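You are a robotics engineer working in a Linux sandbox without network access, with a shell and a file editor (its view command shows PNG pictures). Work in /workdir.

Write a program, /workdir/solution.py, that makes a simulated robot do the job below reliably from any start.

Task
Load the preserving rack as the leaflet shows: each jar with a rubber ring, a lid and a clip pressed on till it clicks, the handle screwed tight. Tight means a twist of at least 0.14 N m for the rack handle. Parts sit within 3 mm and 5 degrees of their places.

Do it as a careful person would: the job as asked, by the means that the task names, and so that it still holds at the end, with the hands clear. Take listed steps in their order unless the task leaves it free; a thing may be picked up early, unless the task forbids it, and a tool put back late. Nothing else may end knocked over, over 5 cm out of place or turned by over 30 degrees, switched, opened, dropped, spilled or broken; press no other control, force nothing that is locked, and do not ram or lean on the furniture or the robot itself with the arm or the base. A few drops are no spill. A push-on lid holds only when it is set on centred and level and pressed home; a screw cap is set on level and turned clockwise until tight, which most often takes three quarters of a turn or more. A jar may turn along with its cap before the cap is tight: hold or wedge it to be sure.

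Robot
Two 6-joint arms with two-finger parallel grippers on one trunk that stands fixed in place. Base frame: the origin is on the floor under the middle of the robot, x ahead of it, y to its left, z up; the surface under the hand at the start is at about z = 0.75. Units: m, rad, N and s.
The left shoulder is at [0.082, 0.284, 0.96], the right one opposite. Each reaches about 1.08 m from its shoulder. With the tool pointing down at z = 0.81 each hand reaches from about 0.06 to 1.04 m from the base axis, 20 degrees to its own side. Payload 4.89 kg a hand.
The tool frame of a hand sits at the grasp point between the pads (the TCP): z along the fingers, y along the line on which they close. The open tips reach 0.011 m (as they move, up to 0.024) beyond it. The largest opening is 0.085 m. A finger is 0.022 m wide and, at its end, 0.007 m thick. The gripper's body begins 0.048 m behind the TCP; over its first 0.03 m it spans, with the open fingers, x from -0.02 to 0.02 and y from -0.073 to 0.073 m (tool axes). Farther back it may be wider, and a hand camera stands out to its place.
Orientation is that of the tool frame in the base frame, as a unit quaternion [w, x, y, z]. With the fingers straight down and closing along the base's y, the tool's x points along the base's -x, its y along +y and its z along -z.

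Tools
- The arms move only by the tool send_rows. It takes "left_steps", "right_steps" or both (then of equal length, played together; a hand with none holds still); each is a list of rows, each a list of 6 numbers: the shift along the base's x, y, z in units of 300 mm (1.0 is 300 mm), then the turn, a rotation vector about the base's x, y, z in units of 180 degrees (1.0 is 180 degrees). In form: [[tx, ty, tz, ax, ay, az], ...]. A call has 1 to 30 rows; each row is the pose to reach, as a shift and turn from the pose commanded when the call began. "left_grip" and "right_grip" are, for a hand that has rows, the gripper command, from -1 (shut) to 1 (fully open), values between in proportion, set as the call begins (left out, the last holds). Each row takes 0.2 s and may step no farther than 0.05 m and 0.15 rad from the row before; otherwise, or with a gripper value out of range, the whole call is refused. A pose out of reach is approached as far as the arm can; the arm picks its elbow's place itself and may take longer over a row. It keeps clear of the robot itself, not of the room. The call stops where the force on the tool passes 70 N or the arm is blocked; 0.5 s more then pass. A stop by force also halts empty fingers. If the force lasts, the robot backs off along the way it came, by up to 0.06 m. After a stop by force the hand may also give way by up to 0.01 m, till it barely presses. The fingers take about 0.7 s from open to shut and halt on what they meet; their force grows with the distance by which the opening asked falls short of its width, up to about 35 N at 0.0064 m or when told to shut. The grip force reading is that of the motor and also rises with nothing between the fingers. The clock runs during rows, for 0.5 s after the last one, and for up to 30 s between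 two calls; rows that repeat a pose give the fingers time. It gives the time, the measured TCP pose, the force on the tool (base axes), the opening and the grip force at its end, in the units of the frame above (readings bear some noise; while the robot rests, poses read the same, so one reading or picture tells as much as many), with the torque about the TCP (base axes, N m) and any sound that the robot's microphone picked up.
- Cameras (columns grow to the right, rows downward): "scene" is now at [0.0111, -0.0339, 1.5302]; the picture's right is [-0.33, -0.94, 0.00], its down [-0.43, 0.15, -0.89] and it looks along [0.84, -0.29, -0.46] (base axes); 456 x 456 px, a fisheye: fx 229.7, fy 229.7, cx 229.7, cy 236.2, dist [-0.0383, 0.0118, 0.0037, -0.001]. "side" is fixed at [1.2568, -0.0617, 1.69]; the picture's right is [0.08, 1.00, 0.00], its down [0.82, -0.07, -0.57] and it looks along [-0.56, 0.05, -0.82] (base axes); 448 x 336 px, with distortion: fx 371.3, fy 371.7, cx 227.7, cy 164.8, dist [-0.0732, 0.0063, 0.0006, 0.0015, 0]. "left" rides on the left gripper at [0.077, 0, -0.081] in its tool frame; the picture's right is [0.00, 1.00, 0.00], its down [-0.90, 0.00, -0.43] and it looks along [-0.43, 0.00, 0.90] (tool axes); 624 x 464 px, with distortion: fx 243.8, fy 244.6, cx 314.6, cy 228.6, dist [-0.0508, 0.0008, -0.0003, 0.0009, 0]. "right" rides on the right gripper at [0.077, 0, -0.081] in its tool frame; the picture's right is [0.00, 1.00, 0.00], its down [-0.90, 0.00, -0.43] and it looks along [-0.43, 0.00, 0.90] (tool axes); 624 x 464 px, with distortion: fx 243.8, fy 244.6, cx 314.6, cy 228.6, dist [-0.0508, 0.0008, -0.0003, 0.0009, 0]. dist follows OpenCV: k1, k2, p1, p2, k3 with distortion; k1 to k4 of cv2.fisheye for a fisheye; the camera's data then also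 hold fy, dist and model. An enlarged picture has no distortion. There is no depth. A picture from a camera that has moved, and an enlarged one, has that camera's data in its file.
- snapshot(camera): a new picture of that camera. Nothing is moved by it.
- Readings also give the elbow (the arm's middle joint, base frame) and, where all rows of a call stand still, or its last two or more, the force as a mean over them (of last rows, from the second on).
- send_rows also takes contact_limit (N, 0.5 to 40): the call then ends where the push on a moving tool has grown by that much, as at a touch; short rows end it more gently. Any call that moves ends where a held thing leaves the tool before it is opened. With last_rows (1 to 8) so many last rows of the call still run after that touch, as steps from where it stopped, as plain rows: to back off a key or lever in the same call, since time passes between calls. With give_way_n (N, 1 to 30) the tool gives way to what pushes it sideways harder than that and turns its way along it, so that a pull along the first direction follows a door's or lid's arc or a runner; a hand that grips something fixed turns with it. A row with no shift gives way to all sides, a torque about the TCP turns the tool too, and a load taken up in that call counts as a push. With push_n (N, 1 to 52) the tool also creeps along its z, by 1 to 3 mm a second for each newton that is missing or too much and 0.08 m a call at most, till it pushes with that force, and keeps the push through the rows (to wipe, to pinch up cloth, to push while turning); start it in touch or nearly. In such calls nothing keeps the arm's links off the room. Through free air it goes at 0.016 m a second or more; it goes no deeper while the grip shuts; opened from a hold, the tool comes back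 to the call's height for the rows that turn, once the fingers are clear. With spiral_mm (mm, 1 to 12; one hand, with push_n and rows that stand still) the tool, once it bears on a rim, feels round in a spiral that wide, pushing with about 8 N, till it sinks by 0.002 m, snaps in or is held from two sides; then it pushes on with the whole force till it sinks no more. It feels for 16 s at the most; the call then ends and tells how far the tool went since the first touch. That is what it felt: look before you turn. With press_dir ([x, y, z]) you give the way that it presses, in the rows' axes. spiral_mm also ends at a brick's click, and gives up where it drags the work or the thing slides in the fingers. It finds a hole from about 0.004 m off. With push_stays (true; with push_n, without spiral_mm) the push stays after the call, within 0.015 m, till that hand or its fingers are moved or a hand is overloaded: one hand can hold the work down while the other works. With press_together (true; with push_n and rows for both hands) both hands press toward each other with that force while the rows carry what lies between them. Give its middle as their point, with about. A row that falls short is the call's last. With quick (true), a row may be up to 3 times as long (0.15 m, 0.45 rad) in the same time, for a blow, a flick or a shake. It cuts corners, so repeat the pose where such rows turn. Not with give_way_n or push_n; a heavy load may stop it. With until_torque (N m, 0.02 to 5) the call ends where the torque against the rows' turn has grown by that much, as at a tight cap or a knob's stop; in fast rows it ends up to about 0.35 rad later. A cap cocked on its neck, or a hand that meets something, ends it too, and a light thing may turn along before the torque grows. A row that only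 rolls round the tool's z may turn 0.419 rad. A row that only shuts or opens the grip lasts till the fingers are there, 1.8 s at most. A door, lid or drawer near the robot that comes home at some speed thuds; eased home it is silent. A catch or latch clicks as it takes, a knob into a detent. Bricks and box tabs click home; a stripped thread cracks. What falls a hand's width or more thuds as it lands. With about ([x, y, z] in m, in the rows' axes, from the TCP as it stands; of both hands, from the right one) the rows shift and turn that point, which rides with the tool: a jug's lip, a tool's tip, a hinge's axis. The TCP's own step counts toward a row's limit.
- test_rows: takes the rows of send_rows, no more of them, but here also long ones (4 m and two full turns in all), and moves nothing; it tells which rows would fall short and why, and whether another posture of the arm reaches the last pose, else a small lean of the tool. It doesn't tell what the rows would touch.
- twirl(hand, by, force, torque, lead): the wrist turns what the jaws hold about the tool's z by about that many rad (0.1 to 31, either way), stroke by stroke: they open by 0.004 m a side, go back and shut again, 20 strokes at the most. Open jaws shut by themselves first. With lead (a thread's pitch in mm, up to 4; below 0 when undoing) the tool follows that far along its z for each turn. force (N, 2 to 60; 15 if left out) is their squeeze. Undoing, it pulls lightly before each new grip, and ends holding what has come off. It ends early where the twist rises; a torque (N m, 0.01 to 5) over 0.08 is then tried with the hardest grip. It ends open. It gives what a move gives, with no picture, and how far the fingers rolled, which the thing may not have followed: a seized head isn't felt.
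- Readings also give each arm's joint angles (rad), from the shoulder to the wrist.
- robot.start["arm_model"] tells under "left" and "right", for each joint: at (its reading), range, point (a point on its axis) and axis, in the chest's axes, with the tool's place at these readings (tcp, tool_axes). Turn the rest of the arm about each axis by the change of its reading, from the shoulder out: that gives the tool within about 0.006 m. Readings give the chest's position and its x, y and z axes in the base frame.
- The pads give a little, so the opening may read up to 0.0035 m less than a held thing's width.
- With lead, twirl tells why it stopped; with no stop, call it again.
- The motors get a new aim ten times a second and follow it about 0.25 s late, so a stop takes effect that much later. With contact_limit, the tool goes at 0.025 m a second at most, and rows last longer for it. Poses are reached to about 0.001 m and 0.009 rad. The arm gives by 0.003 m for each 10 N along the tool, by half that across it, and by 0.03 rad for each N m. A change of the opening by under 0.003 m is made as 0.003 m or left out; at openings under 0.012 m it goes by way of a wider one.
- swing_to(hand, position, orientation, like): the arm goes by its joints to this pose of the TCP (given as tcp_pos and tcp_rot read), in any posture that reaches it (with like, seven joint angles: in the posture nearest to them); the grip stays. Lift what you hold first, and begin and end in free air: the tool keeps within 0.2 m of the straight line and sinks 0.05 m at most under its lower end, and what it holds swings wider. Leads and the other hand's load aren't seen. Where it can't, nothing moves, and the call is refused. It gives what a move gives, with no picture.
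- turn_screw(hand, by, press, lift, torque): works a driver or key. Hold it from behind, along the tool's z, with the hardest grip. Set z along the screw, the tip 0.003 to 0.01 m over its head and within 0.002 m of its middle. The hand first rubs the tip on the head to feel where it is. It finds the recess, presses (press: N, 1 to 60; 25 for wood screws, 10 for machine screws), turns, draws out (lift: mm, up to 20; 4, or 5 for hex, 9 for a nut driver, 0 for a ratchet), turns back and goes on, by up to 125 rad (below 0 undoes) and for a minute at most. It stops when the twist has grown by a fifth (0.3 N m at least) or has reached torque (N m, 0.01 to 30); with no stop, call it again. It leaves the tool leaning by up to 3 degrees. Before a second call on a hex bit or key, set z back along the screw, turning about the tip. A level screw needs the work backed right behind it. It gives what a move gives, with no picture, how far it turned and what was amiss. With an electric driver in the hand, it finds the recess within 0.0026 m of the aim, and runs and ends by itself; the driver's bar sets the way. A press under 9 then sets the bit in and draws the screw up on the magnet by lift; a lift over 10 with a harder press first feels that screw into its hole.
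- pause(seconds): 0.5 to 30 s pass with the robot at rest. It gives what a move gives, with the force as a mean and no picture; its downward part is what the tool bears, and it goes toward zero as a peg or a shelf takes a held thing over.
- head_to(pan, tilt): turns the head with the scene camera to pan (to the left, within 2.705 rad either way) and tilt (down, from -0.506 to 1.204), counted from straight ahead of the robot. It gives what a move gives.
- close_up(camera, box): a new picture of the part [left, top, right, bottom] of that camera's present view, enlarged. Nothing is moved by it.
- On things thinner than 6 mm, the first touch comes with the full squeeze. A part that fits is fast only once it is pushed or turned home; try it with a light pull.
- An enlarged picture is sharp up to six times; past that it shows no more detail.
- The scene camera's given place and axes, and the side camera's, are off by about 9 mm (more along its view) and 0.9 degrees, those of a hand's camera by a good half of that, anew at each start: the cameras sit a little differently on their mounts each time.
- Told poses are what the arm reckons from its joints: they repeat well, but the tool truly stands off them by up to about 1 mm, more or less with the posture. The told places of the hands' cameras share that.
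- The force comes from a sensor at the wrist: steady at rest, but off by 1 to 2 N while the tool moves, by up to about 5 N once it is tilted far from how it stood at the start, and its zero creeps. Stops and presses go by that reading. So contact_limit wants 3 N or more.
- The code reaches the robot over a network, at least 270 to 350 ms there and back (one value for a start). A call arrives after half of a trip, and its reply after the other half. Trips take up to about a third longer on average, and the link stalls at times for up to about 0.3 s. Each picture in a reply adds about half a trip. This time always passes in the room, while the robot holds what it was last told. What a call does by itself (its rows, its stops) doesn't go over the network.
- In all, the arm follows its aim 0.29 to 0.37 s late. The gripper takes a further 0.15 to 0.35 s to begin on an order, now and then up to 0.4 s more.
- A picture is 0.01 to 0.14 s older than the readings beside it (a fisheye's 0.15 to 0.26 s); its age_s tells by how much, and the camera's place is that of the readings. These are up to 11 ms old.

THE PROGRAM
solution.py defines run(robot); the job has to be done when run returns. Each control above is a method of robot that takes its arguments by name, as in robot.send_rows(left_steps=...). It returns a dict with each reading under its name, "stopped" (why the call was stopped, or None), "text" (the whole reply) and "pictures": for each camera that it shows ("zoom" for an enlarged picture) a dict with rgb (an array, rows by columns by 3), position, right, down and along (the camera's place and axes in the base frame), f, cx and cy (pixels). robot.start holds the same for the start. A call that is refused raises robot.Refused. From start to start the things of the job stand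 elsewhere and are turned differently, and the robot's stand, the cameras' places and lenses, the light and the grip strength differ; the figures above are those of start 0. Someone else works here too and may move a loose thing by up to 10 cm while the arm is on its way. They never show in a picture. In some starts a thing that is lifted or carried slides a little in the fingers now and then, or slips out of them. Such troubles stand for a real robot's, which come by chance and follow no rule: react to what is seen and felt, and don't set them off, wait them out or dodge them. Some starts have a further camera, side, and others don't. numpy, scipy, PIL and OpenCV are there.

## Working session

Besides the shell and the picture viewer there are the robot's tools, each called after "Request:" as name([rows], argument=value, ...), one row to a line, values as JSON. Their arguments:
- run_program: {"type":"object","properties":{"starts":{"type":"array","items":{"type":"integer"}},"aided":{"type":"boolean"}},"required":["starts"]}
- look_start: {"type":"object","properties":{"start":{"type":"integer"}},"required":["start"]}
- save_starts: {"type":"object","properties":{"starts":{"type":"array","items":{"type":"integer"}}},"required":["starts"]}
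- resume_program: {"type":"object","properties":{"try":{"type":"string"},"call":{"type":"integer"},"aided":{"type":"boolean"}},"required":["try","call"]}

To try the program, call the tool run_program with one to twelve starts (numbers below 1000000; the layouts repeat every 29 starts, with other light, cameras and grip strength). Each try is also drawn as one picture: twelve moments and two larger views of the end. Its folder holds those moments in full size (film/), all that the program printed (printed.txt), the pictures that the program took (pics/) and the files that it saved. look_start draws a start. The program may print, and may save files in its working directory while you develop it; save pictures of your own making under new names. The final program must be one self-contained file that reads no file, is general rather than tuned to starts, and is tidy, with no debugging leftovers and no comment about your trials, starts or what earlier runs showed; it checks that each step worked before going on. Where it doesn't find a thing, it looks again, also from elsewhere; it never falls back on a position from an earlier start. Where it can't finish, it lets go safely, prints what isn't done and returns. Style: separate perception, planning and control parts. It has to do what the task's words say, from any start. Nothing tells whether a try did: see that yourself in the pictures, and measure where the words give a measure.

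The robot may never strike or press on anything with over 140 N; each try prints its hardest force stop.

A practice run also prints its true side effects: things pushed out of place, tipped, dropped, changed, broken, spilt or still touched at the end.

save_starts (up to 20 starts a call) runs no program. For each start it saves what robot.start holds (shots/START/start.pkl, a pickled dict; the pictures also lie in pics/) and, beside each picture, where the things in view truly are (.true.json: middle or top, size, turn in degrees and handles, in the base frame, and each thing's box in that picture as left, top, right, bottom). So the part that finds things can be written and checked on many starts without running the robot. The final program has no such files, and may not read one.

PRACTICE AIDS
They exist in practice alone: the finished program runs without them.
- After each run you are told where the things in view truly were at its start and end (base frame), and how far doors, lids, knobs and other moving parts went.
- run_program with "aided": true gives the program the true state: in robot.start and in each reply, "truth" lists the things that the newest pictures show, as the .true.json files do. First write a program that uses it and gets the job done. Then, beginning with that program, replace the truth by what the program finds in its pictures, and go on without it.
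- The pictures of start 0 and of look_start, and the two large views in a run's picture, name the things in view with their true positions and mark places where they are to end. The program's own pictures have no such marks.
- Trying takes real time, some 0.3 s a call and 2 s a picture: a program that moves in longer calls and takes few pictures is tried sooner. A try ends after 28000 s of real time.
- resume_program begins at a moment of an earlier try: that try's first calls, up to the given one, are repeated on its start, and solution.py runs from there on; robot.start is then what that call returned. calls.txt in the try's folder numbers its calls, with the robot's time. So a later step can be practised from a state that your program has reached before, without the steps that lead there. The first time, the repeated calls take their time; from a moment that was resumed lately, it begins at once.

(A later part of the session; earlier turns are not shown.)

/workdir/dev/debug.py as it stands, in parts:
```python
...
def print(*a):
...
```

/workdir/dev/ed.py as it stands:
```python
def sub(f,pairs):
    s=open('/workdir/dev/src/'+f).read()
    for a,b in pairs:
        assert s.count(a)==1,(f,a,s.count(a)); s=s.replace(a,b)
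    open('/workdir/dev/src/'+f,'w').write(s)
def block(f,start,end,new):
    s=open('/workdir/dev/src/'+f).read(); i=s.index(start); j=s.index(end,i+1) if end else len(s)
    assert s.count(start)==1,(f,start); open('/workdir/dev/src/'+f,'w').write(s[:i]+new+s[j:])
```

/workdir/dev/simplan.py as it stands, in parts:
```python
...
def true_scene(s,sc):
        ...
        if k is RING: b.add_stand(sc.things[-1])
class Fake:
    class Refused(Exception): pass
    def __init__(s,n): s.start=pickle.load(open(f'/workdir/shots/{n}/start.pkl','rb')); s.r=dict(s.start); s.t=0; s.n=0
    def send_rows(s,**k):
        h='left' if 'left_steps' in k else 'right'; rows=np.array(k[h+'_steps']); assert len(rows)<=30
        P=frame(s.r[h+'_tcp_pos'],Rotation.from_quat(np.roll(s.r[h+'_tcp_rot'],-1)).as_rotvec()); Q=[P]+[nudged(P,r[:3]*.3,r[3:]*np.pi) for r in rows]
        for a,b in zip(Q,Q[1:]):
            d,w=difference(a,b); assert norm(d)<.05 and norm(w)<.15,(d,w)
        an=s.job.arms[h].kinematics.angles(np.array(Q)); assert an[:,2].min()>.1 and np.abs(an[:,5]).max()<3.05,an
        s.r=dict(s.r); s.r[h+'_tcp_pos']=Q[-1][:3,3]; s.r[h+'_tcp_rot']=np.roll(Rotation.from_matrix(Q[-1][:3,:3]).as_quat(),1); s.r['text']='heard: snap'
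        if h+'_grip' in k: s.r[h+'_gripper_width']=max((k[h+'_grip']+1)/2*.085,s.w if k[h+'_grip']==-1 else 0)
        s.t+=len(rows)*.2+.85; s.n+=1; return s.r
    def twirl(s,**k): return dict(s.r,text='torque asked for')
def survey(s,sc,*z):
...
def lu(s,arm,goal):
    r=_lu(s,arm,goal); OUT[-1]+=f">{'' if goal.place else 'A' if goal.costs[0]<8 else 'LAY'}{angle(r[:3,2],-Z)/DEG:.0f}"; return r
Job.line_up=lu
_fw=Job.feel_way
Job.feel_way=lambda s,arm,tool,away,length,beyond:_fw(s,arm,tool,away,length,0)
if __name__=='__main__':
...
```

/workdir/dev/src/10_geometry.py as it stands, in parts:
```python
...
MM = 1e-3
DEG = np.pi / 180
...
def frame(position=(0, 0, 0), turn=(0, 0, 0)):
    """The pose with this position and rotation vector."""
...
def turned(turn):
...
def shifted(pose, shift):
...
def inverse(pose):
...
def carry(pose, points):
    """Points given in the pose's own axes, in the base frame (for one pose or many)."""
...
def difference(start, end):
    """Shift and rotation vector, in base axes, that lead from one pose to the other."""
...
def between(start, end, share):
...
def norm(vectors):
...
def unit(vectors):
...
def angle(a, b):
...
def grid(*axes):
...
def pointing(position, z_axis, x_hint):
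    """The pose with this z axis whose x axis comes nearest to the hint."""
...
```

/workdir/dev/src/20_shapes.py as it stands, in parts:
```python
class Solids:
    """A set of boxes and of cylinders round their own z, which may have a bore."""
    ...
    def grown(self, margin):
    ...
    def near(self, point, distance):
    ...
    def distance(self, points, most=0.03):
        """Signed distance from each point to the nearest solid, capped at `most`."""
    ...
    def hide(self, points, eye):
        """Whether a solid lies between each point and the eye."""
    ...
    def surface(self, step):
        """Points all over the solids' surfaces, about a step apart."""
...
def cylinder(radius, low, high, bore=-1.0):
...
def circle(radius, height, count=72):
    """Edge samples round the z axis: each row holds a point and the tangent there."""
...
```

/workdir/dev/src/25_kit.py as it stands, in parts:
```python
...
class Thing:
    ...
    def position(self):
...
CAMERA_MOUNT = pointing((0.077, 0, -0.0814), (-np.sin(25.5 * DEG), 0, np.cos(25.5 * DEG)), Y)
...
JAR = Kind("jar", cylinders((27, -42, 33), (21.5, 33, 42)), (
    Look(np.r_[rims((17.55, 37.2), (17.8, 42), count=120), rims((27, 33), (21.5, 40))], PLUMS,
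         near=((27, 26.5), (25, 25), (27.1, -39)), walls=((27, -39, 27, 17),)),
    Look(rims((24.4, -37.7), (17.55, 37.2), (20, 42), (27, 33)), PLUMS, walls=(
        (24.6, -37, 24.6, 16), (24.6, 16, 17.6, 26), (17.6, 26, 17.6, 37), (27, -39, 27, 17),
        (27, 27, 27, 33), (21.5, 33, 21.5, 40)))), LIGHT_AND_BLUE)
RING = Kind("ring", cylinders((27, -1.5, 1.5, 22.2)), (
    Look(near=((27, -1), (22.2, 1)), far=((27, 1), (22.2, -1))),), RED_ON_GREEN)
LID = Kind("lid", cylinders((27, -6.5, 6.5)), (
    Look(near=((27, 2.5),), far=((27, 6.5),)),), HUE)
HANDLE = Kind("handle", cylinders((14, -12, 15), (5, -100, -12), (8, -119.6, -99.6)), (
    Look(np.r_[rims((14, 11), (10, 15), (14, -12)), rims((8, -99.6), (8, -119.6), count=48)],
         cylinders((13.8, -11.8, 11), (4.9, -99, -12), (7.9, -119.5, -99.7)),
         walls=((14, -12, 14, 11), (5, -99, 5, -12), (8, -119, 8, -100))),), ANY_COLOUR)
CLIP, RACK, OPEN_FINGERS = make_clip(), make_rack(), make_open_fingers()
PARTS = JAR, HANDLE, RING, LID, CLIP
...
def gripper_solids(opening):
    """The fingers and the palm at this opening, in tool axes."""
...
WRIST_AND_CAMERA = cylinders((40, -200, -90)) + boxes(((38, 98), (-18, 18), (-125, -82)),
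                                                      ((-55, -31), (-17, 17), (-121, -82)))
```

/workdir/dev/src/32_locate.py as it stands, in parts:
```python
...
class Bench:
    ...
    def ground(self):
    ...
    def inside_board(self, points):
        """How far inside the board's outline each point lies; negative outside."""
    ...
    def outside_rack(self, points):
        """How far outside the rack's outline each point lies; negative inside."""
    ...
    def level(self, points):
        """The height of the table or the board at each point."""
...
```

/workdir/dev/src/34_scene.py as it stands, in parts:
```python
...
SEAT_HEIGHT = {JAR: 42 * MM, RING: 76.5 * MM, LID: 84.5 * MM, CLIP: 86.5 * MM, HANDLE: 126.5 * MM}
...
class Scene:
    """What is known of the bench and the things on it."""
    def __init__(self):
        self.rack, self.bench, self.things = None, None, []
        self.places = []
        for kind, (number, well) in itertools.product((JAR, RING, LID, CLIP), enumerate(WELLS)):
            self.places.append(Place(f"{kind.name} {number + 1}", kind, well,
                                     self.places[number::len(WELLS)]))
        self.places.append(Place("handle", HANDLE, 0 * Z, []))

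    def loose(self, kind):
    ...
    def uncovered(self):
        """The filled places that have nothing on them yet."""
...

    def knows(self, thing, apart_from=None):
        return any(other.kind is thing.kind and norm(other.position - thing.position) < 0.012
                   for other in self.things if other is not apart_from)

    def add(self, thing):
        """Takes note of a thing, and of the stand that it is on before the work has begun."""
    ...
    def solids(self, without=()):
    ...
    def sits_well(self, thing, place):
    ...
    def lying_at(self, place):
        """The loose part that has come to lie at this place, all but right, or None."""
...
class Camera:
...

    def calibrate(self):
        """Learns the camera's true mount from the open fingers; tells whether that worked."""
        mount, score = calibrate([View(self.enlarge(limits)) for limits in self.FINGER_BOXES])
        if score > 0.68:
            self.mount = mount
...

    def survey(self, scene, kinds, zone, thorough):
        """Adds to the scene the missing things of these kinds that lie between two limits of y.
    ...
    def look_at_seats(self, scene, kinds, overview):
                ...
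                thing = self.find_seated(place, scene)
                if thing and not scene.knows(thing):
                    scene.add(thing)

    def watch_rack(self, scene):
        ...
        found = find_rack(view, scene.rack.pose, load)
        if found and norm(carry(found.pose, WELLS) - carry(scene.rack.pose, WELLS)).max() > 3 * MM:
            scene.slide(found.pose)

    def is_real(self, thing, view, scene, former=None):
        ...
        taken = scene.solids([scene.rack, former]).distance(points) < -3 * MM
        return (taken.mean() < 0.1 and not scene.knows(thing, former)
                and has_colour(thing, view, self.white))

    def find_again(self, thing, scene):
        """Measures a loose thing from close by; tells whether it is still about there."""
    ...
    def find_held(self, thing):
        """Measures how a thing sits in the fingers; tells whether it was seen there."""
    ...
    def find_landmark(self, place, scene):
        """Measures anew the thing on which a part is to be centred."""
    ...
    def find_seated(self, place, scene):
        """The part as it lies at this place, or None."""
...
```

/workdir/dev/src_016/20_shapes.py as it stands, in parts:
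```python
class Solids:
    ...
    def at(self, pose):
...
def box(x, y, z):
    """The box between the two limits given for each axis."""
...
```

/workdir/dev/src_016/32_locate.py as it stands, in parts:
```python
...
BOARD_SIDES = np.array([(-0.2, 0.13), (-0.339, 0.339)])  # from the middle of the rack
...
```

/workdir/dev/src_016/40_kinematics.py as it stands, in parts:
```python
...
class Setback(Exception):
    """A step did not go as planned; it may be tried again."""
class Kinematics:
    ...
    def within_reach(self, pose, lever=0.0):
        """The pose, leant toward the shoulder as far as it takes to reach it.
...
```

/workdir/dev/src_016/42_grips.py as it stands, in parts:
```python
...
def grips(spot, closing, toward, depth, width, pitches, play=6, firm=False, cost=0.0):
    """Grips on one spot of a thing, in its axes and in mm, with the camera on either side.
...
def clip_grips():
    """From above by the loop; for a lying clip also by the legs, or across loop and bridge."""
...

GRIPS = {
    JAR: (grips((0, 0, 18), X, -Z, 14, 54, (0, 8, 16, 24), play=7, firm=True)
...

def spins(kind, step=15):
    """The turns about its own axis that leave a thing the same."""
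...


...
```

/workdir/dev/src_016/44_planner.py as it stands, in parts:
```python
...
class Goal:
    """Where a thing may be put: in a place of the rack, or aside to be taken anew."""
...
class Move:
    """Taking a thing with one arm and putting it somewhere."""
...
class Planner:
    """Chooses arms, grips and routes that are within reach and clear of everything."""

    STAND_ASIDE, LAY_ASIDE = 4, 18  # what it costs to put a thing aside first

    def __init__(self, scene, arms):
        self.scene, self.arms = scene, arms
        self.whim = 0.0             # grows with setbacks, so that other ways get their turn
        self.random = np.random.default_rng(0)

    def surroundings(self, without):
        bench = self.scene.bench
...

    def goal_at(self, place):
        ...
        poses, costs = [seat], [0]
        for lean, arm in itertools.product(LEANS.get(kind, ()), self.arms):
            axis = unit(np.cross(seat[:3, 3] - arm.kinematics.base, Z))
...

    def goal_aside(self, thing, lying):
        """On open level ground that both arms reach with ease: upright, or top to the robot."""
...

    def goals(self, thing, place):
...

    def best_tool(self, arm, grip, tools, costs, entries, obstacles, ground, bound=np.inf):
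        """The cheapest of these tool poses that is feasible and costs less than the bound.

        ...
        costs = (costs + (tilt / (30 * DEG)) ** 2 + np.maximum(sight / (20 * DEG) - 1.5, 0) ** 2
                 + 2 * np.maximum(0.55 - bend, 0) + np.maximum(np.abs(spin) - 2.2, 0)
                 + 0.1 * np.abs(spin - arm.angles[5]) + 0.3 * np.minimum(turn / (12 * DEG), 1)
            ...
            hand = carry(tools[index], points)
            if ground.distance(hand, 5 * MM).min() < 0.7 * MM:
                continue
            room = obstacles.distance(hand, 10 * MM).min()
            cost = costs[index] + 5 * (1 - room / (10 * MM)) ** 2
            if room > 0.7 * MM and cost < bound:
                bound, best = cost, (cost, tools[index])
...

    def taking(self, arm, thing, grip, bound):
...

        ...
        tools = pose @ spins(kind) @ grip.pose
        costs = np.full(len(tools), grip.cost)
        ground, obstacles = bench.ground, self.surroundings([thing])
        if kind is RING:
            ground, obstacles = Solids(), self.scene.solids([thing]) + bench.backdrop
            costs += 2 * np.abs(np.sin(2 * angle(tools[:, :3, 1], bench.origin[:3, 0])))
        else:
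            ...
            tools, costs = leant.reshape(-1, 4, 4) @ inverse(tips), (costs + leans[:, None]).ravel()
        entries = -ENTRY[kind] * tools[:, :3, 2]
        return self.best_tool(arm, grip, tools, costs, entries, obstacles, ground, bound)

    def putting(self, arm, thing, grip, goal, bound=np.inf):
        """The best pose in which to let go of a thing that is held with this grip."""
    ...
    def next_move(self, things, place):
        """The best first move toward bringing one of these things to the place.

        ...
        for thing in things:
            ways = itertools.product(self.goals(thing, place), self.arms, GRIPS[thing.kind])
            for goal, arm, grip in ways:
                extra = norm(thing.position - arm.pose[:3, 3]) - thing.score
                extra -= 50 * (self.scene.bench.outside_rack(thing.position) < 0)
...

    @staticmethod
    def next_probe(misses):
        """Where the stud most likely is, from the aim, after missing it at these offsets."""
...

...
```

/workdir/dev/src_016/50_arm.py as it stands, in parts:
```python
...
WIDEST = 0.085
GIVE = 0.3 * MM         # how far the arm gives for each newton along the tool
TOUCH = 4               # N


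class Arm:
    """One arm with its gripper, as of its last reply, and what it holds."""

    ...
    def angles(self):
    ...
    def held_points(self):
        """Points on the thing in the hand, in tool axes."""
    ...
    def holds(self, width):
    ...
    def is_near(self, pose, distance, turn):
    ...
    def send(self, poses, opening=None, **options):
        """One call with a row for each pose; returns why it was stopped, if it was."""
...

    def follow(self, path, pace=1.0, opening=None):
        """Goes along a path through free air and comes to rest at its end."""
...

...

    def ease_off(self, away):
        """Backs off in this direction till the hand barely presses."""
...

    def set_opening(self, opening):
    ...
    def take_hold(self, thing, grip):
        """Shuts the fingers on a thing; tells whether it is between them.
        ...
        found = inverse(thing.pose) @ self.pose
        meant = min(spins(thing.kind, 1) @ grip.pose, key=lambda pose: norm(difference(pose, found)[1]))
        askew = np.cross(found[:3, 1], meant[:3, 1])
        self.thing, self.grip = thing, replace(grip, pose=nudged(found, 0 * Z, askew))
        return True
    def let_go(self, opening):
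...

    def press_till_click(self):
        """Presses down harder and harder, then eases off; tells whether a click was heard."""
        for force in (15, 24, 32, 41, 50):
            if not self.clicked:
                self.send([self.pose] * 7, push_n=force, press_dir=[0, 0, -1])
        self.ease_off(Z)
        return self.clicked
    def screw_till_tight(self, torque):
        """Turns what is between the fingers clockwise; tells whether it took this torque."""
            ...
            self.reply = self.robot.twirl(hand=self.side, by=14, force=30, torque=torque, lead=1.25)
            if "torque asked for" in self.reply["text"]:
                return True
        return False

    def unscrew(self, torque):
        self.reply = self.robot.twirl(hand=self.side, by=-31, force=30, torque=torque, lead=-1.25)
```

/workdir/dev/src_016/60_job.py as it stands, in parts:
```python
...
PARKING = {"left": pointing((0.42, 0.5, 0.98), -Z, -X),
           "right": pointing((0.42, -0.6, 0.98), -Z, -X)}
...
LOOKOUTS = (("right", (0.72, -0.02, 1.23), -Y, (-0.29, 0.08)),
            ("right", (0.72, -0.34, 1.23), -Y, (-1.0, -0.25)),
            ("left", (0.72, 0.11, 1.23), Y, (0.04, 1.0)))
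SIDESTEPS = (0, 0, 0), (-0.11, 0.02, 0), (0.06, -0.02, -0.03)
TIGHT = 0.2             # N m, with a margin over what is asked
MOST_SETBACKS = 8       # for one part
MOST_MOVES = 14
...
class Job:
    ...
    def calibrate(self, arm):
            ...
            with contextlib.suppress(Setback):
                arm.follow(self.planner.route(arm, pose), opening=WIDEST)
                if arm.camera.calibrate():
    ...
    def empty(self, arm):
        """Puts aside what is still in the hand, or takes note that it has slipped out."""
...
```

```bash
cd /workdir/dev; grep -h twirl ../runs/016_start38/log.txt | cut -c1-420 | head -4; cat > /tmp/e2.py <<'E'
import sys; sys.path.insert(0,'/workdir/dev')
from ed import *
sub('34_scene.py',[
("max() > 3 * MM:\n            scene.slide","max() > 4 * MM:\n            scene.slide"),
("""        self.places = []
""","""        self.phantoms = []          # things that weren't there, or of no use, when it came to it
        self.places = []
"""),
("""    def knows(self, thing, apart_from=None):
        return any(other.kind is thing.kind and norm(other.position - thing.position) < 0.012
                   for other in self.things if other is not apart_from)
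""","""    def is_new(self, thing, former=None):
        \"\"\"Whether a sighting is neither of a known thing nor one that has misled twice.\"\"\"
        def count(others):
            return sum(other.kind is thing.kind and norm(other.position - thing.position) < 0.012
                       for other in others if other is not former)
        return count(self.things) == 0 and count(self.phantoms) < 2
"""),
("if thing and not scene.knows(thing):","if thing and scene.is_new(thing):"),
("""        return (taken.mean() < 0.1 and not scene.knows(thing, former)
""","""        return (taken.mean() < 0.1 and scene.is_new(thing, former)
"""),
])
block('42_grips.py','GRIPS = {','def spins','''def ring_grips():
    """By its wall; if that can't be got at, right across, which squashes it for the while."""
    return (grips((23.2, 0, 0), X, -Z, 1.5, 6.8, [0], play=4.1, firm=True)
            + grips((23.2, 0, 0), X, -Z, 3, 6.8, (25, -25, 45, -45), play=4.1, cost=2)
            + grips((0, 0, 0), X, -Z, 5, 26, (0, 25, 50), play=20, cost=4)
            + grips((0, 0, 0), X, Y, 7, 26, (0, 20, -20), play=20, cost=4))


GRIPS = {
    JAR: (grips((0, 0, 18), X, -Z, 14, 54, (0, 8, 16, 24), play=7, firm=True)
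          + grips((0, 0, 5), X, -Z, 16, 54, (45, 60), play=8)
          + grips((0, 0, 0), X, Y, 12, 54, (0, 20, -20), play=8)),
    RING: ring_grips(),
    LID: (grips((0, 0, 0), X, -Z, 4, 54, [0], firm=True)
          + grips((0, 3, 0), X, -Z, 4, 54, (7, 14, 21), firm=True)
          + grips((0, 6, 0), X, -Z, 4, 54, (30, 40))
          + grips((0, 0, 0), X, -Z, 6, 54, [55], cost=1)
          + grips((0, 0, 0), X, Y, 7, 54, (0, 20, -20), cost=1)),
    CLIP: clip_grips(),
    HANDLE: (grips((0, 0, 0), X, -Z, 10, 28, [0], play=7, firm=True)
             + grips((0, 0, -4), X, -Z, 11, 28, (30, 45, 60), play=7)
             + grips((0, 0, 0), X, Y, 11, 28, (0, 20, -20), play=7))}
# Round the shoulder of a jar, to centre what lies on it.
SQUEEZES = grips((0, 0, 33), X, -Z, 8, 54, (0, 8, 16, 24), play=15)

# How far a thing, or the fingers round it, must travel straight; and how high it waits above.
ENTRY = {JAR: 30 * MM, RING: 3 * MM, LID: 10 * MM, CLIP: 20 * MM, HANDLE: 8 * MM}
HOVER = {JAR: 35 * MM, RING: 16 * MM, LID: 26 * MM, CLIP: 38 * MM, HANDLE: 22 * MM}
# How far above its seat a part is when it first bears: the fingers round a ring meet the neck,
# and the handle stops where its thread begins.
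BEARING = {RING: 9 * MM, HANDLE: 5.5 * MM}
# The leans, in degrees, with which a part may be brought to a seat that is hard to reach.
LEANS = {JAR: (1, 2), RING: range(2, 21, 2), LID: (1.5, 3), CLIP: (1.5, 3), HANDLE: (1, 2, 3)}
# How far above its seat a part may come to a stop and still count as set down.
SLACK = {JAR: 8 * MM, RING: 6 * MM, LID: 3.5 * MM, CLIP: 6 * MM, HANDLE: 3.5 * MM}
# The pitch of the spiral in which a part that has met a rim feels for the way in.
SPIRAL = {JAR: 1.5 * MM, LID: 1.0 * MM, HANDLE: 0.6 * MM}
STANDOFF = 0.08


''')
sub('44_planner.py',[
("""    STAND_ASIDE, LAY_ASIDE = 4, 18  # what it costs to put a thing aside first

""",""),
("""        self.random = np.random.default_rng(0)
""","""        self.random = np.random.default_rng(0)
        self.blocked = Solids()     # where something unseen was felt on the bench
"""),
("LEANS.get(kind, ())","LEANS[kind]"),
("2 * np.maximum(0.55 - bend, 0)","4 * np.maximum(0.55 - bend, 0)"),
("""            if ground.distance(hand, 5 * MM).min() < 0.7 * MM:
                continue
            room = obstacles.distance(hand, 10 * MM).min()
            cost = costs[index] + 5 * (1 - room / (10 * MM)) ** 2
""","""            sunk = 0.7 - ground.distance(hand, 0.7 * MM).min() / MM
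            if sunk > 2.5:
                continue
            room = obstacles.distance(hand, 10 * MM).min()
            cost = costs[index] + 5 * (1 - room / (10 * MM)) ** 2 + 3 * sunk
"""),
("""            ground, obstacles = Solids(), self.scene.solids([thing]) + bench.backdrop
""","""            ground = (ground + bench.stands).grown(-1.2 * MM)
            obstacles = self.scene.solids([thing]) + bench.backdrop
"""),
("""        entries = -ENTRY[kind] * tools[:, :3, 2]
""","""        eyes = (tools @ frame(-STANDOFF * Z) @ CAMERA_MOUNT)[:, :3, 3]
        costs += 4 * self.scene.solids([thing]).near(thing.position, 0.1).hide(eyes, thing.position)
        entries = -ENTRY[kind] * tools[:, :3, 2]
"""),
("""            ways = itertools.product(self.goals(thing, place), self.arms, GRIPS[thing.kind])
            for goal, arm, grip in ways:
""","""            goals = self.goal_at(place), self.goal_aside(thing)
            for goal, arm, grip in itertools.product(goals, self.arms, GRIPS[thing.kind]):
"""),
("Chooses arms, grips and routes that","Chooses arms, grips and poses that"),
])
block('44_planner.py','    def goal_aside','    def best_tool','''    def goal_aside(self, thing):
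        """On open level ground that both arms reach with ease.

        At best the thing is upright there; if it has to tilt, its top points to the robot."""
        bench, obstacles = self.scene.bench, self.surroundings([thing]) + self.blocked
        spots = grid(np.arange(0.48, 0.8, 0.02), np.arange(-0.4, 0.31, 0.02), [0])
        spots[:, 2] = bench.level(spots)
        room = np.minimum(obstacles.distance(spots + 0.01 * Z, 0.12),
                          obstacles.distance(spots + 0.07 * Z, 0.16) / 1.3)
        merit = (np.minimum(room, np.abs(bench.inside_board(spots)) * 1.6)
                 - 0.15 * norm(spots[:, :2] - (0.6, 0))
                 + self.whim * 0.005 * self.random.random(len(spots)))
        tilts = np.arange(-60, 61, 20) if thing.kind in (RING, LID) else np.array([-90, 0, 90])
        poses = spins(JAR)[:, None] @ [turned(X * tilt * DEG) for tilt in tilts]
        poses[..., 2, 3] = -carry(poses[0], thing.kind.points)[..., 2].min(-1)
        costs = 4 + 14 * np.abs(tilts) / 90 + 2 * poses[..., 0, 2]
        return Goal(shifted(poses.reshape(-1, 4, 4), spots[merit.argmax()]), costs.ravel())

''')
block('44_planner.py','    @staticmethod\n    def next_probe',None,'''    def squaring(self, thing, place):
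        """The move that shuts the fingers round a jar, along the line on which a part is off."""
        seat, best, bound = self.scene.seat(place)[:3, 3], None, np.inf
        off = unit((thing.position - seat + 0.01 * thing.pose[:3, 2]) * (1, 1, 0))
        jar = seat + (SEAT_HEIGHT[JAR] - SEAT_HEIGHT[place.kind]) * Z
        obstacles = self.surroundings([thing, *place.stack])
        for arm, grip in itertools.product(self.arms, SQUEEZES):
            tools = shifted(spins(JAR) @ grip.pose, jar)
            costs = 5 * norm(np.cross(tools[:, :3, 1], off)) + norm(jar - arm.pose[:3, 3])
            found = self.best_tool(arm, grip, tools, costs, ENTRY[JAR] * Z, obstacles, Solids(), bound)
            if found:
                bound, best = found[0], Move(arm, thing, grip, found[1], None, found[0])
        return best
''')
open('/workdir/dev/src/46_routes.py','w').write('''

CLEARANCE = 12 * MM     # between what the hand carries and what it passes over
TALLEST = 0.14          # of the things on the bench


class Relief:
    """How high things reach, on a grid seen from above; each is made wider by a margin."""

    CELL = 5 * MM
    CORNER, SHAPE = np.array([0.1, -0.9]), np.array([240, 360])

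    def __init__(self, bench, points, margin, headroom):
        heights = np.zeros(self.SHAPE, np.float32)
        np.maximum.at(heights, self.cells(points), points[:, 2])
        width = 2 * round(margin / self.CELL) + 1
        self.heights = cv2.dilate(heights, cv2.getStructuringElement(cv2.MORPH_ELLIPSE, (width,) * 2))
        self.bench, self.headroom = bench, headroom

    def cells(self, points):
        index = np.rint((points[..., :2] - self.CORNER) / self.CELL).astype(int)
        return tuple(np.moveaxis(np.clip(index, 0, self.SHAPE - 1), -1, 0))

    def height(self, points):
        return np.maximum(self.heights[self.cells(points)], self.bench.level(points) + self.headroom)

    def lift(self, poses, body):
        """How far each tool pose has to be raised for these points on the hand to be clear."""
        points = carry(np.array(poses), body)
        return (self.height(points) - points[..., 2]).max(-1)


def reached(arm, poses):
    """The poses, with the hand leant where they would be out of its reach."""
    lever = arm.held_points()[:, 2].max(initial=0)
    return [arm.kinematics.within_reach(pose, lever) for pose in poses]


def line(arm, pose, direction, distances):
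    return reached(arm, [shifted(pose, direction * distance) for distance in distances])


def lengths(points):
    """How far each point is from the first one, along the chain of them."""
    return np.r_[0, np.cumsum(norm(np.diff(points, axis=0)))]


def detour(arm, poses, relief):
    """The poses, swung onto the way on which the held thing is lowest and least over the rack."""
    bench, base = relief.bench, arm.kinematics.base * (1, 1, 0)
    spots = grid(np.arange(0.4, 1.06, 0.02), np.arange(-0.7, 0.55, 0.02), [0])
    tolls = (1 + (relief.height(spots) - bench.table_top) / 0.03
             + 8 * (bench.outside_rack(spots) < 0.02)
             + 20 * (norm(spots - base) > 0.95) + 20 * (spots[:, 0] < 0.45))
    held = (poses @ inverse(arm.grip.pose))[:, :3, 3] * (1, 1, 0)
    tree = KDTree(spots)
    first, last = tree.query(held[[0, -1]])[1]
    steps = tree.sparse_distance_matrix(tree, 0.046, output_type="coo_matrix").multiply(tolls)
    onward, chain = dijkstra(steps, indices=last, return_predecessors=True)[1], [first]
    while chain[-1] != last:
        chain.append(onward[chain[-1]])
    way = np.array([held[0], *spots[chain[1:-1]], held[-1]])
    way[1:-1] = (way[:-2] + 2 * way[1:-1] + way[2:]) / 4
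    even = np.linspace(0, lengths(way)[-1], len(poses))
    way = np.column_stack([np.interp(even, lengths(way), values) for values in way.T])
    result = []
    for pose, old, new in zip(poses, held, way):
        swing = Z * np.arcsin(np.cross(unit(old - base), unit(new - base))[2])
        result.append(frame(new, swing) @ shifted(pose, -old))
    return np.array(result)


def route(arm, target, scene):
    """The way to a pose, in legs: each is its poses, and whether the hand has to be wary there.

    An empty hand goes over everything. A held thing is carried low, and warily wherever it
    would meet something that had been moved a little."""
    ends = reached(arm, [arm.pose, target])
    poses = arm.kinematics.chain(np.linspace(*arm.kinematics.angles(np.array(ends)), 80))[0]
    bench = scene.bench
    if bench is None:
        return [(list(poses), False)]
    body = np.r_[gripper_solids(arm.opening).surface(12 * MM), WRIST_AND_CAMERA.surface(20 * MM),
                 arm.held_points()[::3]]
    movable = (scene.solids([arm.thing]) + bench.stands).surface(5 * MM)
    everything = np.r_[movable, bench.backdrop.grown(-6 * MM).surface(15 * MM)]
    relief = Relief(bench, everything, 15 * MM, 8 * MM if arm.thing else TALLEST)
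    if arm.thing:
        poses = detour(arm, poses, Relief(bench, everything, 45 * MM, 0))
    heights, way, across = poses[:, 2, 3], lengths(poses[:, :2, 3]), poses
    for _ in range(2):
        needed = np.array(across)[:, 2, 3] + relief.lift(across, body) + CLEARANCE
        if arm.thing:
            needed[[0, -1]] = np.maximum(needed, heights)[[0, -1]]
            lifts = (needed - 1.5 * np.maximum(np.abs(way - way[:, None]) - 0.02, 0)).max(1) - heights
        else:
            lifts = np.maximum(needed.max() - heights, 0)
        across = reached(arm, shifted(poses, lifts[:, None] * Z))
    path = [*line(arm, ends[0], Z, np.linspace(0, lifts[0], 8)), *across,
            *line(arm, ends[1], Z, np.linspace(lifts[-1], 0, 8))]
    wary = Relief(bench, movable, 0.11, 0).lift(path, body) > 0
    cuts = np.flatnonzero(np.diff(wary)) + 1
    return [(path[start:end], wary[start]) for start, end in zip([0, *cuts], [*cuts, None])]
''')

sub('50_arm.py',[
("TOUCH = 4               # N\n","TOUCH = 4               # N, when feeling for something\nBUMP = 7                # N, when nothing should be there\n"),
("""        meant = min(spins(thing.kind, 1) @ grip.pose, key=lambda pose: norm(difference(pose, found)[1]))
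        askew = np.cross(found[:3, 1], meant[:3, 1])
""","""        found = min(spins(thing.kind, 1) @ found, key=lambda pose: norm(difference(pose, grip.pose)[1]))
        askew = np.cross(found[:3, 1], grip.pose[:3, 1])
"""),
("""                self.send([self.pose] * 7, push_n=force, press_dir=[0, 0, -1])
""","""                self.press(force, np.zeros((7, 3)))
"""),
("""            if "torque asked for" in self.reply["text"]:
                return True
        return False
""","""            if "torque asked for" in self.reply["text"]:
                return True
            if " nothing" in (self.reply["stopped"] or ""):
                break
        return False
"""),
("""    def press_till_click(self):
""","""    def squeeze(self, grip):
        \"\"\"Shuts the fingers lightly on what is between them, and opens them again.\"\"\"
        self.send([self.pose], grip.width - 1 * MM)
        self.send([self.pose] * 2)
        self.set_opening(grip.opening)

    def press(self, force, shifts):
        \"\"\"Presses down with this force while it goes through these shifts.\"\"\"
        self.send([shifted(self.pose, shift) for shift in shifts], push_n=force, press_dir=[0, 0, -1])

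    def feel_round(self, pitch):
        \"\"\"Slides the held thing on a rim in a spiral; tells whether it has sunk in.\"\"\"
        turns = np.sqrt(4 * np.pi * np.arange(np.pi * (4.5 * MM / pitch) ** 2))
        spiral = (pitch * turns / (2 * np.pi) * [np.cos(turns), np.sin(turns), 0 * turns]).T
        depth, count = self.pose[2, 3] - 3.5 * MM, round(3 * MM / pitch)
        for done in range(0, len(spiral) - 1, count):
            self.press(3, spiral[done + 1:][:count] - spiral[done])
            sideways = (self.force - self.free_force) * (1, 1, 0)
            if norm(sideways) > TOUCH:
                self.ease_off(unit(sideways))
                self.press(3, np.zeros((5, 3)))
            if self.pose[2, 3] < depth:
                break
        sunk = self.pose[2, 3] < depth
        self.ease_off(Z)
        return sunk

    def press_till_click(self):
"""),
])
block('50_arm.py','    def follow','    def ease_off','''    def follow(self, path, pace=1.0, opening=None, wary=False):
        """Goes along a path through free air and comes to rest at its end.

        A wary hand goes slowly. If it meets something, it backs off and tries once more."""
        path = [self.pose, *path]
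        marks = np.r_[0, np.cumsum([strides(*pair) / pace for pair in zip(path, path[1:])])]
        even = np.linspace(0, marks[-1], int(marks[-1]) + 2)
        poses = [between(path[int(share)], path[int(np.ceil(share))], share % 1)
                 for share in np.interp(even, marks, np.arange(len(path)))]
        done, tries, options = 0, 1 + wary, {"contact_limit": BUMP} if wary else {}
        while done < len(poses) - 1:
            rows = list(itertools.takewhile(lambda pose: self.is_near(pose, 1, 2),
                                            poses[done + 1:done + 29]))
            stopped = self.send(rows + rows[-1:], opening, **options)
            if not stopped and self.is_near(rows[-1], 0.015, 6 * DEG):
                done += len(rows)
                continue
            done = max(np.argmin([strides(self.pose, pose) for pose in poses]) - 1, 0)
            self.send([between(self.pose, poses[done], share / 3) for share in (1, 2, 3, 3)])
            tries -= 1
            if tries == 0:
                raise Setback(f"the {self.side} arm was stopped on its way")
        self.free_force, self.clicked = self.force, False

    def feel_along(self, poses):
        """Goes through these poses till it touches something; tells whether it did.

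        The wrist reads less truly when it is tilted."""
        limit = TOUCH + 3 * norm(self.pose[:2, 2])
        return bool(self.send(poses, contact_limit=limit)) or norm(self.force - self.free_force) > limit

''')
sub('50_arm.py',[("class Arm:\n",'''def strides(start, end):
    """How many rows it takes from one pose to the other at full pace."""
    shift, turn = difference(start, end)
    return max(norm(shift) / 0.04, norm(turn) / 0.115)


class Arm:
''')])

block('60_job.py','MOST_SETBACKS = 8','    def calibrate','''MOST_SETBACKS = 9       # for one part
MOST_STEPS = 24
MOST_SQUEEZES = 4


class Job:
    """Brings the parts to their places in the leaflet's order."""

    def __init__(self, robot):
        self.arms = {side: Arm(robot, side) for side in PARKING}
        self.busy = self.arms["right"]      # the arm that isn't parked
        self.scene = Scene()
        self.planner = Planner(self.scene, list(self.arms.values()))
        self.lost = []                      # the things lost from sight since the last search
        self.searches = 0                   # since a search last found all that it was for

    def do(self):
        for arm in self.arms.values():
            self.calibrate(arm)
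        for _ in SIDESTEPS:
            with contextlib.suppress(Setback):
                self.search((JAR, HANDLE) if self.scene.things else PARTS)
        while place := self.next_place():
            try:
                self.advance(place)
            except Setback as setback:
                print(f"{place.name}: {setback}")
                place.setbacks += 1
                self.recover()

    def next_place(self):
        """The next empty place. Among its like, one at which a part lies already goes first."""
        places = [place for place in self.scene.places if place.ready
                  and place.steps < MOST_STEPS and place.setbacks < MOST_SETBACKS]
        return max((place for place in places if place.kind is places[0].kind),
                   key=lambda place: bool(self.scene.lying_at(place)), default=None)

    def advance(self, place):
        """Takes one step toward filling the place."""
        scene, kind = self.scene, place.kind
        place.steps += 1
        self.planner.whim = 0.5 * max(place.setbacks - 1, 0)
        if self.lost or not scene.loose(kind):
            wanted = [kind] + [thing.kind for thing in self.lost]
            self.search([part for part in PARTS if part in wanted or not scene.things])
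            if not scene.loose(kind):
                raise Setback(f"no {kind.name} is in sight")
        elif (lying := scene.lying_at(place)) and place.squeezes < MOST_SQUEEZES:
            self.settle(lying, place)
        else:
            move = self.aim([lying] if lying else scene.loose(kind), place)
            self.take(move)
            self.put(move.arm, move.goal)

    def finish(self):
        for arm in self.arms.values():
            with contextlib.suppress(Setback):
                self.park(arm)
        missing = [place.name for place in self.scene.places if not place.thing]
        print("Not done: " + ", ".join(missing) if missing else "The rack is loaded.")

    # ---- getting about

    def travel(self, arm, pose, opening=None):
        for path, wary in route(arm, pose, self.scene):
            arm.follow(path, 0.7 if arm.thing else 1.0, opening, wary)

    def park(self, arm):
        if not arm.is_near(PARKING[arm.side], 0.02, np.pi):
            self.travel(arm, PARKING[arm.side])

    def bring(self, arm, pose, opening=None):
        """Takes one hand to a pose, with the other one out of the way."""
        for other in self.arms.values():
            if other is not arm:
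                self.park(other)
        self.busy = arm
        if arm.is_near(pose, 0.012, 12 * DEG):
            arm.follow([pose], 0.5, opening)
        else:
            self.travel(arm, pose, opening)

    def feel_way(self, arm, tool, away, slack, beyond):
        """Comes in along a line till it touches or is a little beyond the pose, and eases off.

        A touch that comes too early is tried again. Returns how far short of the pose it ends."""
        short = (arm.pose[:3, 3] - tool[:3, 3]) @ away
        for _ in range(5):
            distances = np.r_[np.arange(short, 9 * MM, -6 * MM)[1:],
                              np.linspace(min(short, 7 * MM), -beyond, 7)]
            if arm.feel_along(line(arm, tool, away, distances)):
                arm.ease_off(away)
            before, short = short, (arm.pose[:3, 3] - tool[:3, 3]) @ away
            if short < slack or before - short < 2.5 * MM:
                break
        return short

    def back_away(self, arm, away, length):
        arm.follow(line(arm, arm.pose, away, np.linspace(0, length, 9)[1:]), 0.35)

    # ---- looking

''')
block('60_job.py','                arm.follow(self.planner.route(arm, pose), opening=WIDEST)',None,'''                self.travel(arm, pose, WIDEST)
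                if arm.camera.calibrate():
                    return

    def look_out(self, arm, eye, facing):
        """Takes the hand's camera to this point, with the fingers down."""
        tool = pointing(eye, -Z, -facing) @ frame(-CAMERA_MOUNT[:3, 3])
        self.bring(arm, arm.kinematics.within_reach(tool), None if arm.thing else WIDEST)

    def watch_rack(self, arm):
        """Rises and looks whether the board is still where it was."""
        self.back_away(arm, Z, max(1.0 - arm.pose[2, 3], 0))
        x, y, _ = self.scene.rack.position
        self.look_out(arm, (x - 0.07, y, 1.15), X)
        arm.camera.watch_rack(self.scene)

    def forget(self, thing):
        self.scene.things.remove(thing)
        self.scene.phantoms.append(thing)
        self.lost.append(thing)

    def search(self, kinds):
        """Looks for missing things: where they were last seen, then all over the bench.

        Each further search is more thorough and made from a little elsewhere."""
        scene, lookouts = self.scene, []
        while self.lost:
            x, y = np.clip(self.lost.pop().position[:2], (0.55, -0.5), (0.95, 0.35))
            lookouts.append(("left" if y > 0 else "right", (x - 0.07, y, 1.15), X, (-1, 1)))
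        sidestep = SIDESTEPS[self.searches % len(SIDESTEPS)]
        lookouts += [(side, np.add(eye, sidestep), *rest) for side, eye, *rest in LOOKOUTS]
        thorough, self.searches = bool(scene.things) or self.searches > 0, self.searches + 1
        for side, eye, facing, zone in lookouts:
            if any(map(scene.misses, kinds)):
                self.look_out(self.arms[side], eye, facing)
                self.busy.camera.survey(scene, kinds, zone, thorough)
        if any(map(scene.misses, kinds)):
            scene.phantoms.clear()
        else:
            self.searches = 0

    def aim(self, things, place):
        """Chooses one of the things, goes to look at it closely and settles how to take it."""
        for looks in range(4):
            move = self.planner.next_move(things, place)
            if move is None:
                for thing in things:
                    self.forget(thing)
                raise Setback(f"the fingers can't get at a {place.kind.name}")
            if looks == 3 or looks and move.arm.is_near(self.standoff(move), 0.02, 25 * DEG):
                return move
            self.bring(move.arm, self.standoff(move), max(move.grip.opening, 0.07))
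            if not move.arm.camera.find_again(move.thing, self.scene):
                self.forget(move.thing)
                raise Setback(f"the {place.kind.name} is no longer where it was")
            things = [move.thing]

    # ---- handling

    @staticmethod
    def standoff(move):
        return line(move.arm, move.tool, -move.tool[:3, 2], [STANDOFF])[0]

    def come_in(self, move):
        """Brings the open fingers round the thing."""
        arm, kind, away = move.arm, move.thing.kind, -move.tool[:3, 2]
        self.bring(arm, self.standoff(move), move.grip.opening)
        arm.set_opening(move.grip.opening)
        flat = kind is RING and move.grip.firm
        short = self.feel_way(arm, move.tool, away, 4 * MM, 3 * MM * flat)
        if short > 4 * MM:
            self.back_away(arm, away, STANDOFF - short)
            raise Setback(f"the fingers met something on the way to the {kind.name}")

    def take(self, move):
        arm, thing = move.arm, move.thing
        self.come_in(move)
        on_stud = norm((thing.position - self.scene.rack.position)[:2]) < 0.01
        if thing.kind is HANDLE and move.grip.firm and on_stud:
            arm.unscrew(2 * TIGHT)
            thing.pose = arm.pose @ inverse(move.grip.pose)
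        if not arm.take_hold(thing, move.grip):
            arm.let_go(max(move.grip.opening, min(arm.opening + 8 * MM, WIDEST)))
            self.back_away(arm, -move.tool[:3, 2], STANDOFF)
            raise Setback(f"the fingers did not get hold of the {thing.kind.name}")
        self.back_away(arm, Z, 15 * MM)

    def line_up(self, arm, goal):
        """Carries the held thing over its goal, measures both, and returns the pose to go to."""
        for looks in range(5):
            found = self.planner.putting(arm, arm.thing, arm.grip, goal)
            if found is None:
                raise Setback(f"the {arm.thing.kind.name} can't be put there as it is held")
            hover = line(arm, found[1], Z, [HOVER[arm.thing.kind]])[0]
            settled = looks == 4 or looks and arm.is_near(hover, 6 * MM, 7 * DEG)
            self.bring(arm, hover)
            if settled:
                return found[1]
            if arm.camera.find_held(arm.thing):
                arm.grip = replace(arm.grip, pose=inverse(arm.thing.pose) @ arm.pose)
            if goal.place:
                if not arm.camera.find_landmark(goal.place, self.scene) and looks == 0:
                    self.watch_rack(arm)
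                goal = self.planner.goal_at(goal.place)

    def lower_aside(self, arm, goal):
        tool = self.line_up(arm, goal)
        if self.feel_way(arm, tool, Z, 5 * MM, 12 * MM) > 15 * MM:
            self.planner.blocked += cylinder(0.03, -0.1, 0).at(frame(arm.thing.position))
            self.back_away(arm, Z, 0.03)
            raise Setback(f"something is in the way where the {arm.thing.kind.name} was to go")

    def lower_home(self, arm, goal):
        """Sets the held part down in its place, lightly."""
        kind, slack = arm.thing.kind, SLACK[arm.thing.kind]
        for _ in range(3):
            tool = self.line_up(arm, goal)
            short = self.feel_way(arm, tool, Z, slack, 7 * MM)
            on_rim = kind in SPIRAL and slack < short < ENTRY[kind] + 3 * MM
            if on_rim and arm.feel_round(SPIRAL[kind]):
                tool = shifted(tool, (arm.pose[:3, 3] - tool[:3, 3]) * (1, 1, 0))
                short = self.feel_way(arm, tool, Z, slack, 7 * MM)
            if -5 * MM < short < slack:
                return
            self.back_away(arm, Z, HOVER[kind] - (arm.pose[2, 3] - tool[2, 3]))
            if short < 0:
                raise Setback(f"there is nothing under the {kind.name}")
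        raise Setback(f"the {kind.name} does not go down")

    def put(self, arm, goal):
        thing, opening, place, tight = arm.thing, arm.grip.opening, goal.place, True
        if place:
            self.lower_home(arm, goal)
        else:
            self.lower_aside(arm, goal)
        if place and place.kind is CLIP:
            if not arm.press_till_click():
                self.back_away(arm, Z, HOVER[CLIP])
                raise Setback("it did not click")
            place.thing = thing
        elif place and place.kind is HANDLE:
            tight = arm.screw_till_tight(TIGHT)
        arm.let_go(opening)
        self.back_away(arm, -arm.pose[:3, 2], STANDOFF)
        if not tight:
            raise Setback("it did not get tight")
        if place and place.kind is not CLIP:
            self.check(arm, thing, place)

    def settle(self, thing, place):
        """Centres a part that has come to lie at its place, if it needs that, and checks it."""
        place.squeezes += 1
        move = self.planner.squaring(thing, place)
        if move is None:
            raise Setback(f"the fingers can't get round the {thing.kind.name}")
        if self.scene.sits_well(thing, place):
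            self.bring(move.arm, self.standoff(move), WIDEST)
        else:
            self.come_in(move)
            move.arm.squeeze(move.grip)
            self.back_away(move.arm, -move.tool[:3, 2], STANDOFF)
        self.check(move.arm, thing, place)

    def check(self, arm, thing, place):
        """Looks at a part that was put in its place, and counts it in only if it sits well."""
        arm.set_opening(WIDEST)
        place.thing, found = None, arm.camera.find_seated(place, self.scene)
        if found is None:
            self.forget(thing)
            raise Setback("it is not to be seen in its place")
        thing.pose, thing.score = found.pose, found.score
        if not self.scene.sits_well(thing, place):
            raise Setback("it does not sit well")
        place.thing, place.checked_from = thing, (arm, arm.pose)

    # ---- after a setback

    def recover(self):
        """Makes sure of the rack and of what is in it, and leaves the hand empty."""
        arm, bench = self.busy, self.scene.bench
        if bench is None:
            return
        at_rack = arm.thing and bench.outside_rack(arm.thing.position) < 0.04
        for step in (self.watch_rack, self.put_aside, self.put_aside, self.put_aside):
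            if arm.thing and not arm.holds(arm.grip.width):
                self.give_up(arm)
            with contextlib.suppress(Setback):
                step(arm)
        if arm.thing:
            self.give_up(arm)
        if at_rack:
            self.review()

    def put_aside(self, arm):
        if arm.thing:
            self.put(arm, self.planner.goal_aside(arm.thing))

    def give_up(self, arm):
        """Opens the hand, and takes note that its thing will have to be looked for."""
        self.forget(arm.thing)
        with contextlib.suppress(Setback):
            arm.let_go(arm.grip.opening)

    def review(self):
        """Checks again the parts in the rack that may have been knocked out of place."""
        for place in self.scene.uncovered():
            if place.checked_from and place.kind is not JAR:
                arm, pose = place.checked_from
                try:
                    self.bring(arm, arm.kinematics.within_reach(pose), WIDEST)
                    self.check(arm, place.thing, place)
                except Setback as setback:
                    print(f"{place.name}: {setback}")


def run(robot):
    job = Job(robot)
    job.do()
    job.finish()
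''')
E
python3 /tmp/e2.py; python3 - <<'E'
s=open('/workdir/dev/simplan.py').read()
s=s.replace("Job.feel_way=lambda s,arm,tool,away,length,beyond:_fw(s,arm,tool,away,length,0)","Job.feel_way=lambda s,arm,tool,away,slack,beyond:_fw(s,arm,tool,away,slack,0)")
s=s.replace("'A' if goal.costs[0]<8 else 'LAY'}","'A' if angle((r@inverse(arm.grip.pose))[:3,2],Z)<.2 else 'LAY'}")
s=s.replace("s.t+=len(rows)*.2+.85;","s.t+=.85+sum(max(.2,norm(difference(a,b)[0])/.025*('contact_limit' in k)) for a,b in zip(Q,Q[1:]));LOG.append((h,Q,'contact_limit' in k,s.job.arms[h].thing,s.job.arms[h].grip));")
s=s.replace("class Fake:","LOG=[]\nclass Fake:").replace("return dict(s.r,text='torque asked for')","return dict(s.r,text='torque asked for',stopped='')")
open('/workdir/dev/simplan.py','w').write(s)
E
export OMP_NUM_THREADS=1; time python3 simplan.py 0 5
```

```text
1315.8     # 568 twirl  [ 827.3 -179.1  904.8] F [-1.2, -0.4, -0.1] w 0.0 fingers rolled: 2.443 stopped: the grip shut on nothing fingers rolled: 2.443
1318.3     # 569 twirl  [ 827.3 -179.1  904.8] F [-1.3, -0.1, -0.1] w 0.0 fingers rolled: 0.0 stopped: the jaws are shut, and hold nothing fingers rolled: 0.0
1320.9     # 570 twirl  [ 827.3 -179.1  904.8] F [-1.2, 0.0, 0.0] w 0.0 fingers rolled: 0.0 stopped: the jaws are shut, and hold nothing fingers rolled: 0.0
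1323.5     # 571 twirl  [ 827.3 -179.1  904.8] F [-1.2, -0.7, 0.1] w 0.0 fingers rolled: 0.0 stopped: the jaws are shut, and hold nothing fingers rolled: 0.0
The rack is loaded.
0 Jl3t8>8 Jr0t0>0 Jl1t0>0 Jl3t8>8 Rl0t0>0 Rr1t0>0 Rr0t0>0 Rr1t0>0 Ll3t7>7 Lr0t0>0 Lr0t0>0 Lr1t20>0 Cl12t30>A60 Cl3t8>8 Cl12t30>A60 Cr3t8>8 Cl12t33>A60 Cl0t0>0 Cl12t30>A60 Cl0t0>0 Hr0t0>0 T925 n302 cpu12
5 Jl5t16>16 Jr3t8>8 Jl1t0>0 Jl5t16>16 T185 n59 cpu2Traceback (most recent call last):
  File "/workdir/dev/src/60_job.py", line 64, in advance
    move = self.aim([lying] if lying else scene.loose(kind), place)
  File "/workdir/dev/src/60_job.py", line 164, in aim
    move = self.planner.next_move(things, place)
  File "/workdir/dev/src/44_planner.py", line 148, in next_move
    take = self.taking(arm, thing, grip, bound - extra - goal.costs.min())
  File "/workdir/dev/src/44_planner.py", line 108, in taking
    costs += 2 * np.abs(np.sin(2 * angle(tools[:, :3, 1], bench.origin[:3, 0])))
numpy._core._exceptions._UFuncOutputCastingError: Cannot cast ufunc 'add' output from dtype('float64') to dtype('int64') with casting rule 'same_kind'

real	0m14.166s
user	0m13.697s
sys	0m0.410s
```

```bash
cd /workdir/dev; python3 - <<'E'
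from ed import *
sub('44_planner.py',[("costs = np.full(len(tools), grip.cost)","costs = np.full(len(tools), grip.cost, float)")])
E
cat > drawroutes.py <<'E'
exec(open('/workdir/dev/simplan.py').read().split("if __name__")[0])
N=int(sys.argv[1]); f=Fake(N); f.job=Job(f); OUT=[]; sc0=Scene(); true_scene(N,sc0); f.job.do()
im=np.full((900,1400,3),255,np.uint8); px=lambda p:(int(700-p[1]*1000),int(1150-p[0]*1000))
for p in (sc0.solids()+sc0.bench.stands).surface(.004): cv2.circle(im,px(p),1,(150,150,150),-1)
for p in box(*BOARD_SIDES,(0,0.001)).at(sc0.bench.origin).surface(.33): cv2.circle(im,px(p),4,(0,0,0),-1)
for h,Q,w,th,g in LOG:
    if th is None: continue
    P=[(q@inverse(g.pose)) for q in Q]
    for a,b in zip(P,P[1:]):
        low=carry(b,th.kind.points)[:,2].min()-.75; c=cv2.applyColorMap(np.uint8([[min(255,low/.15*255)]]),cv2.COLORMAP_JET)[0,0].tolist()
        cv2.line(im,px(a[:3,3]),px(b[:3,3]),c,4 if w else 1,cv2.LINE_AA)
cv2.imwrite('a.png',im); print(' '.join(OUT),f.t)
E
export OMP_NUM_THREADS=1; python3 drawroutes.py 5
```

```text
Jl5t16>16 Jr3t8>8 Jl1t0>0 Jl5t16>16 Rr1t0>A0 Rr1t0>A0 Rr1t0>A0 Rr1t0>A0 Rr1t0>A0 Rr1t0>A0 Rr1t0>A0 Rr1t0>A0 Rr1t0>A0 Rr1t0>A0 Rr1t0>A0 Rr1t0>A0 Rr1t0>A0 Rr1t0>A0 Rr1t0>A0 Rr1t0>A0 Rr1t0>A0 Rr1t0>A0 Rr1t0>A0 Rr1t0>A0 Rr1t0>A0 Rr1t0>A0 Rr1t0>A0 Rr1t0>A0 Rr1t0>2 Rr1t0>0 Rr0t0>0 Lr5t4>14 Lr3t7>7 Lr3t7>7 Cr8t26>26 Cl12t30>A60 Cl1t0>0 Cl12t30>A60 Cr1t0>0 Hr0t0>2 1164.4580955497074
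```

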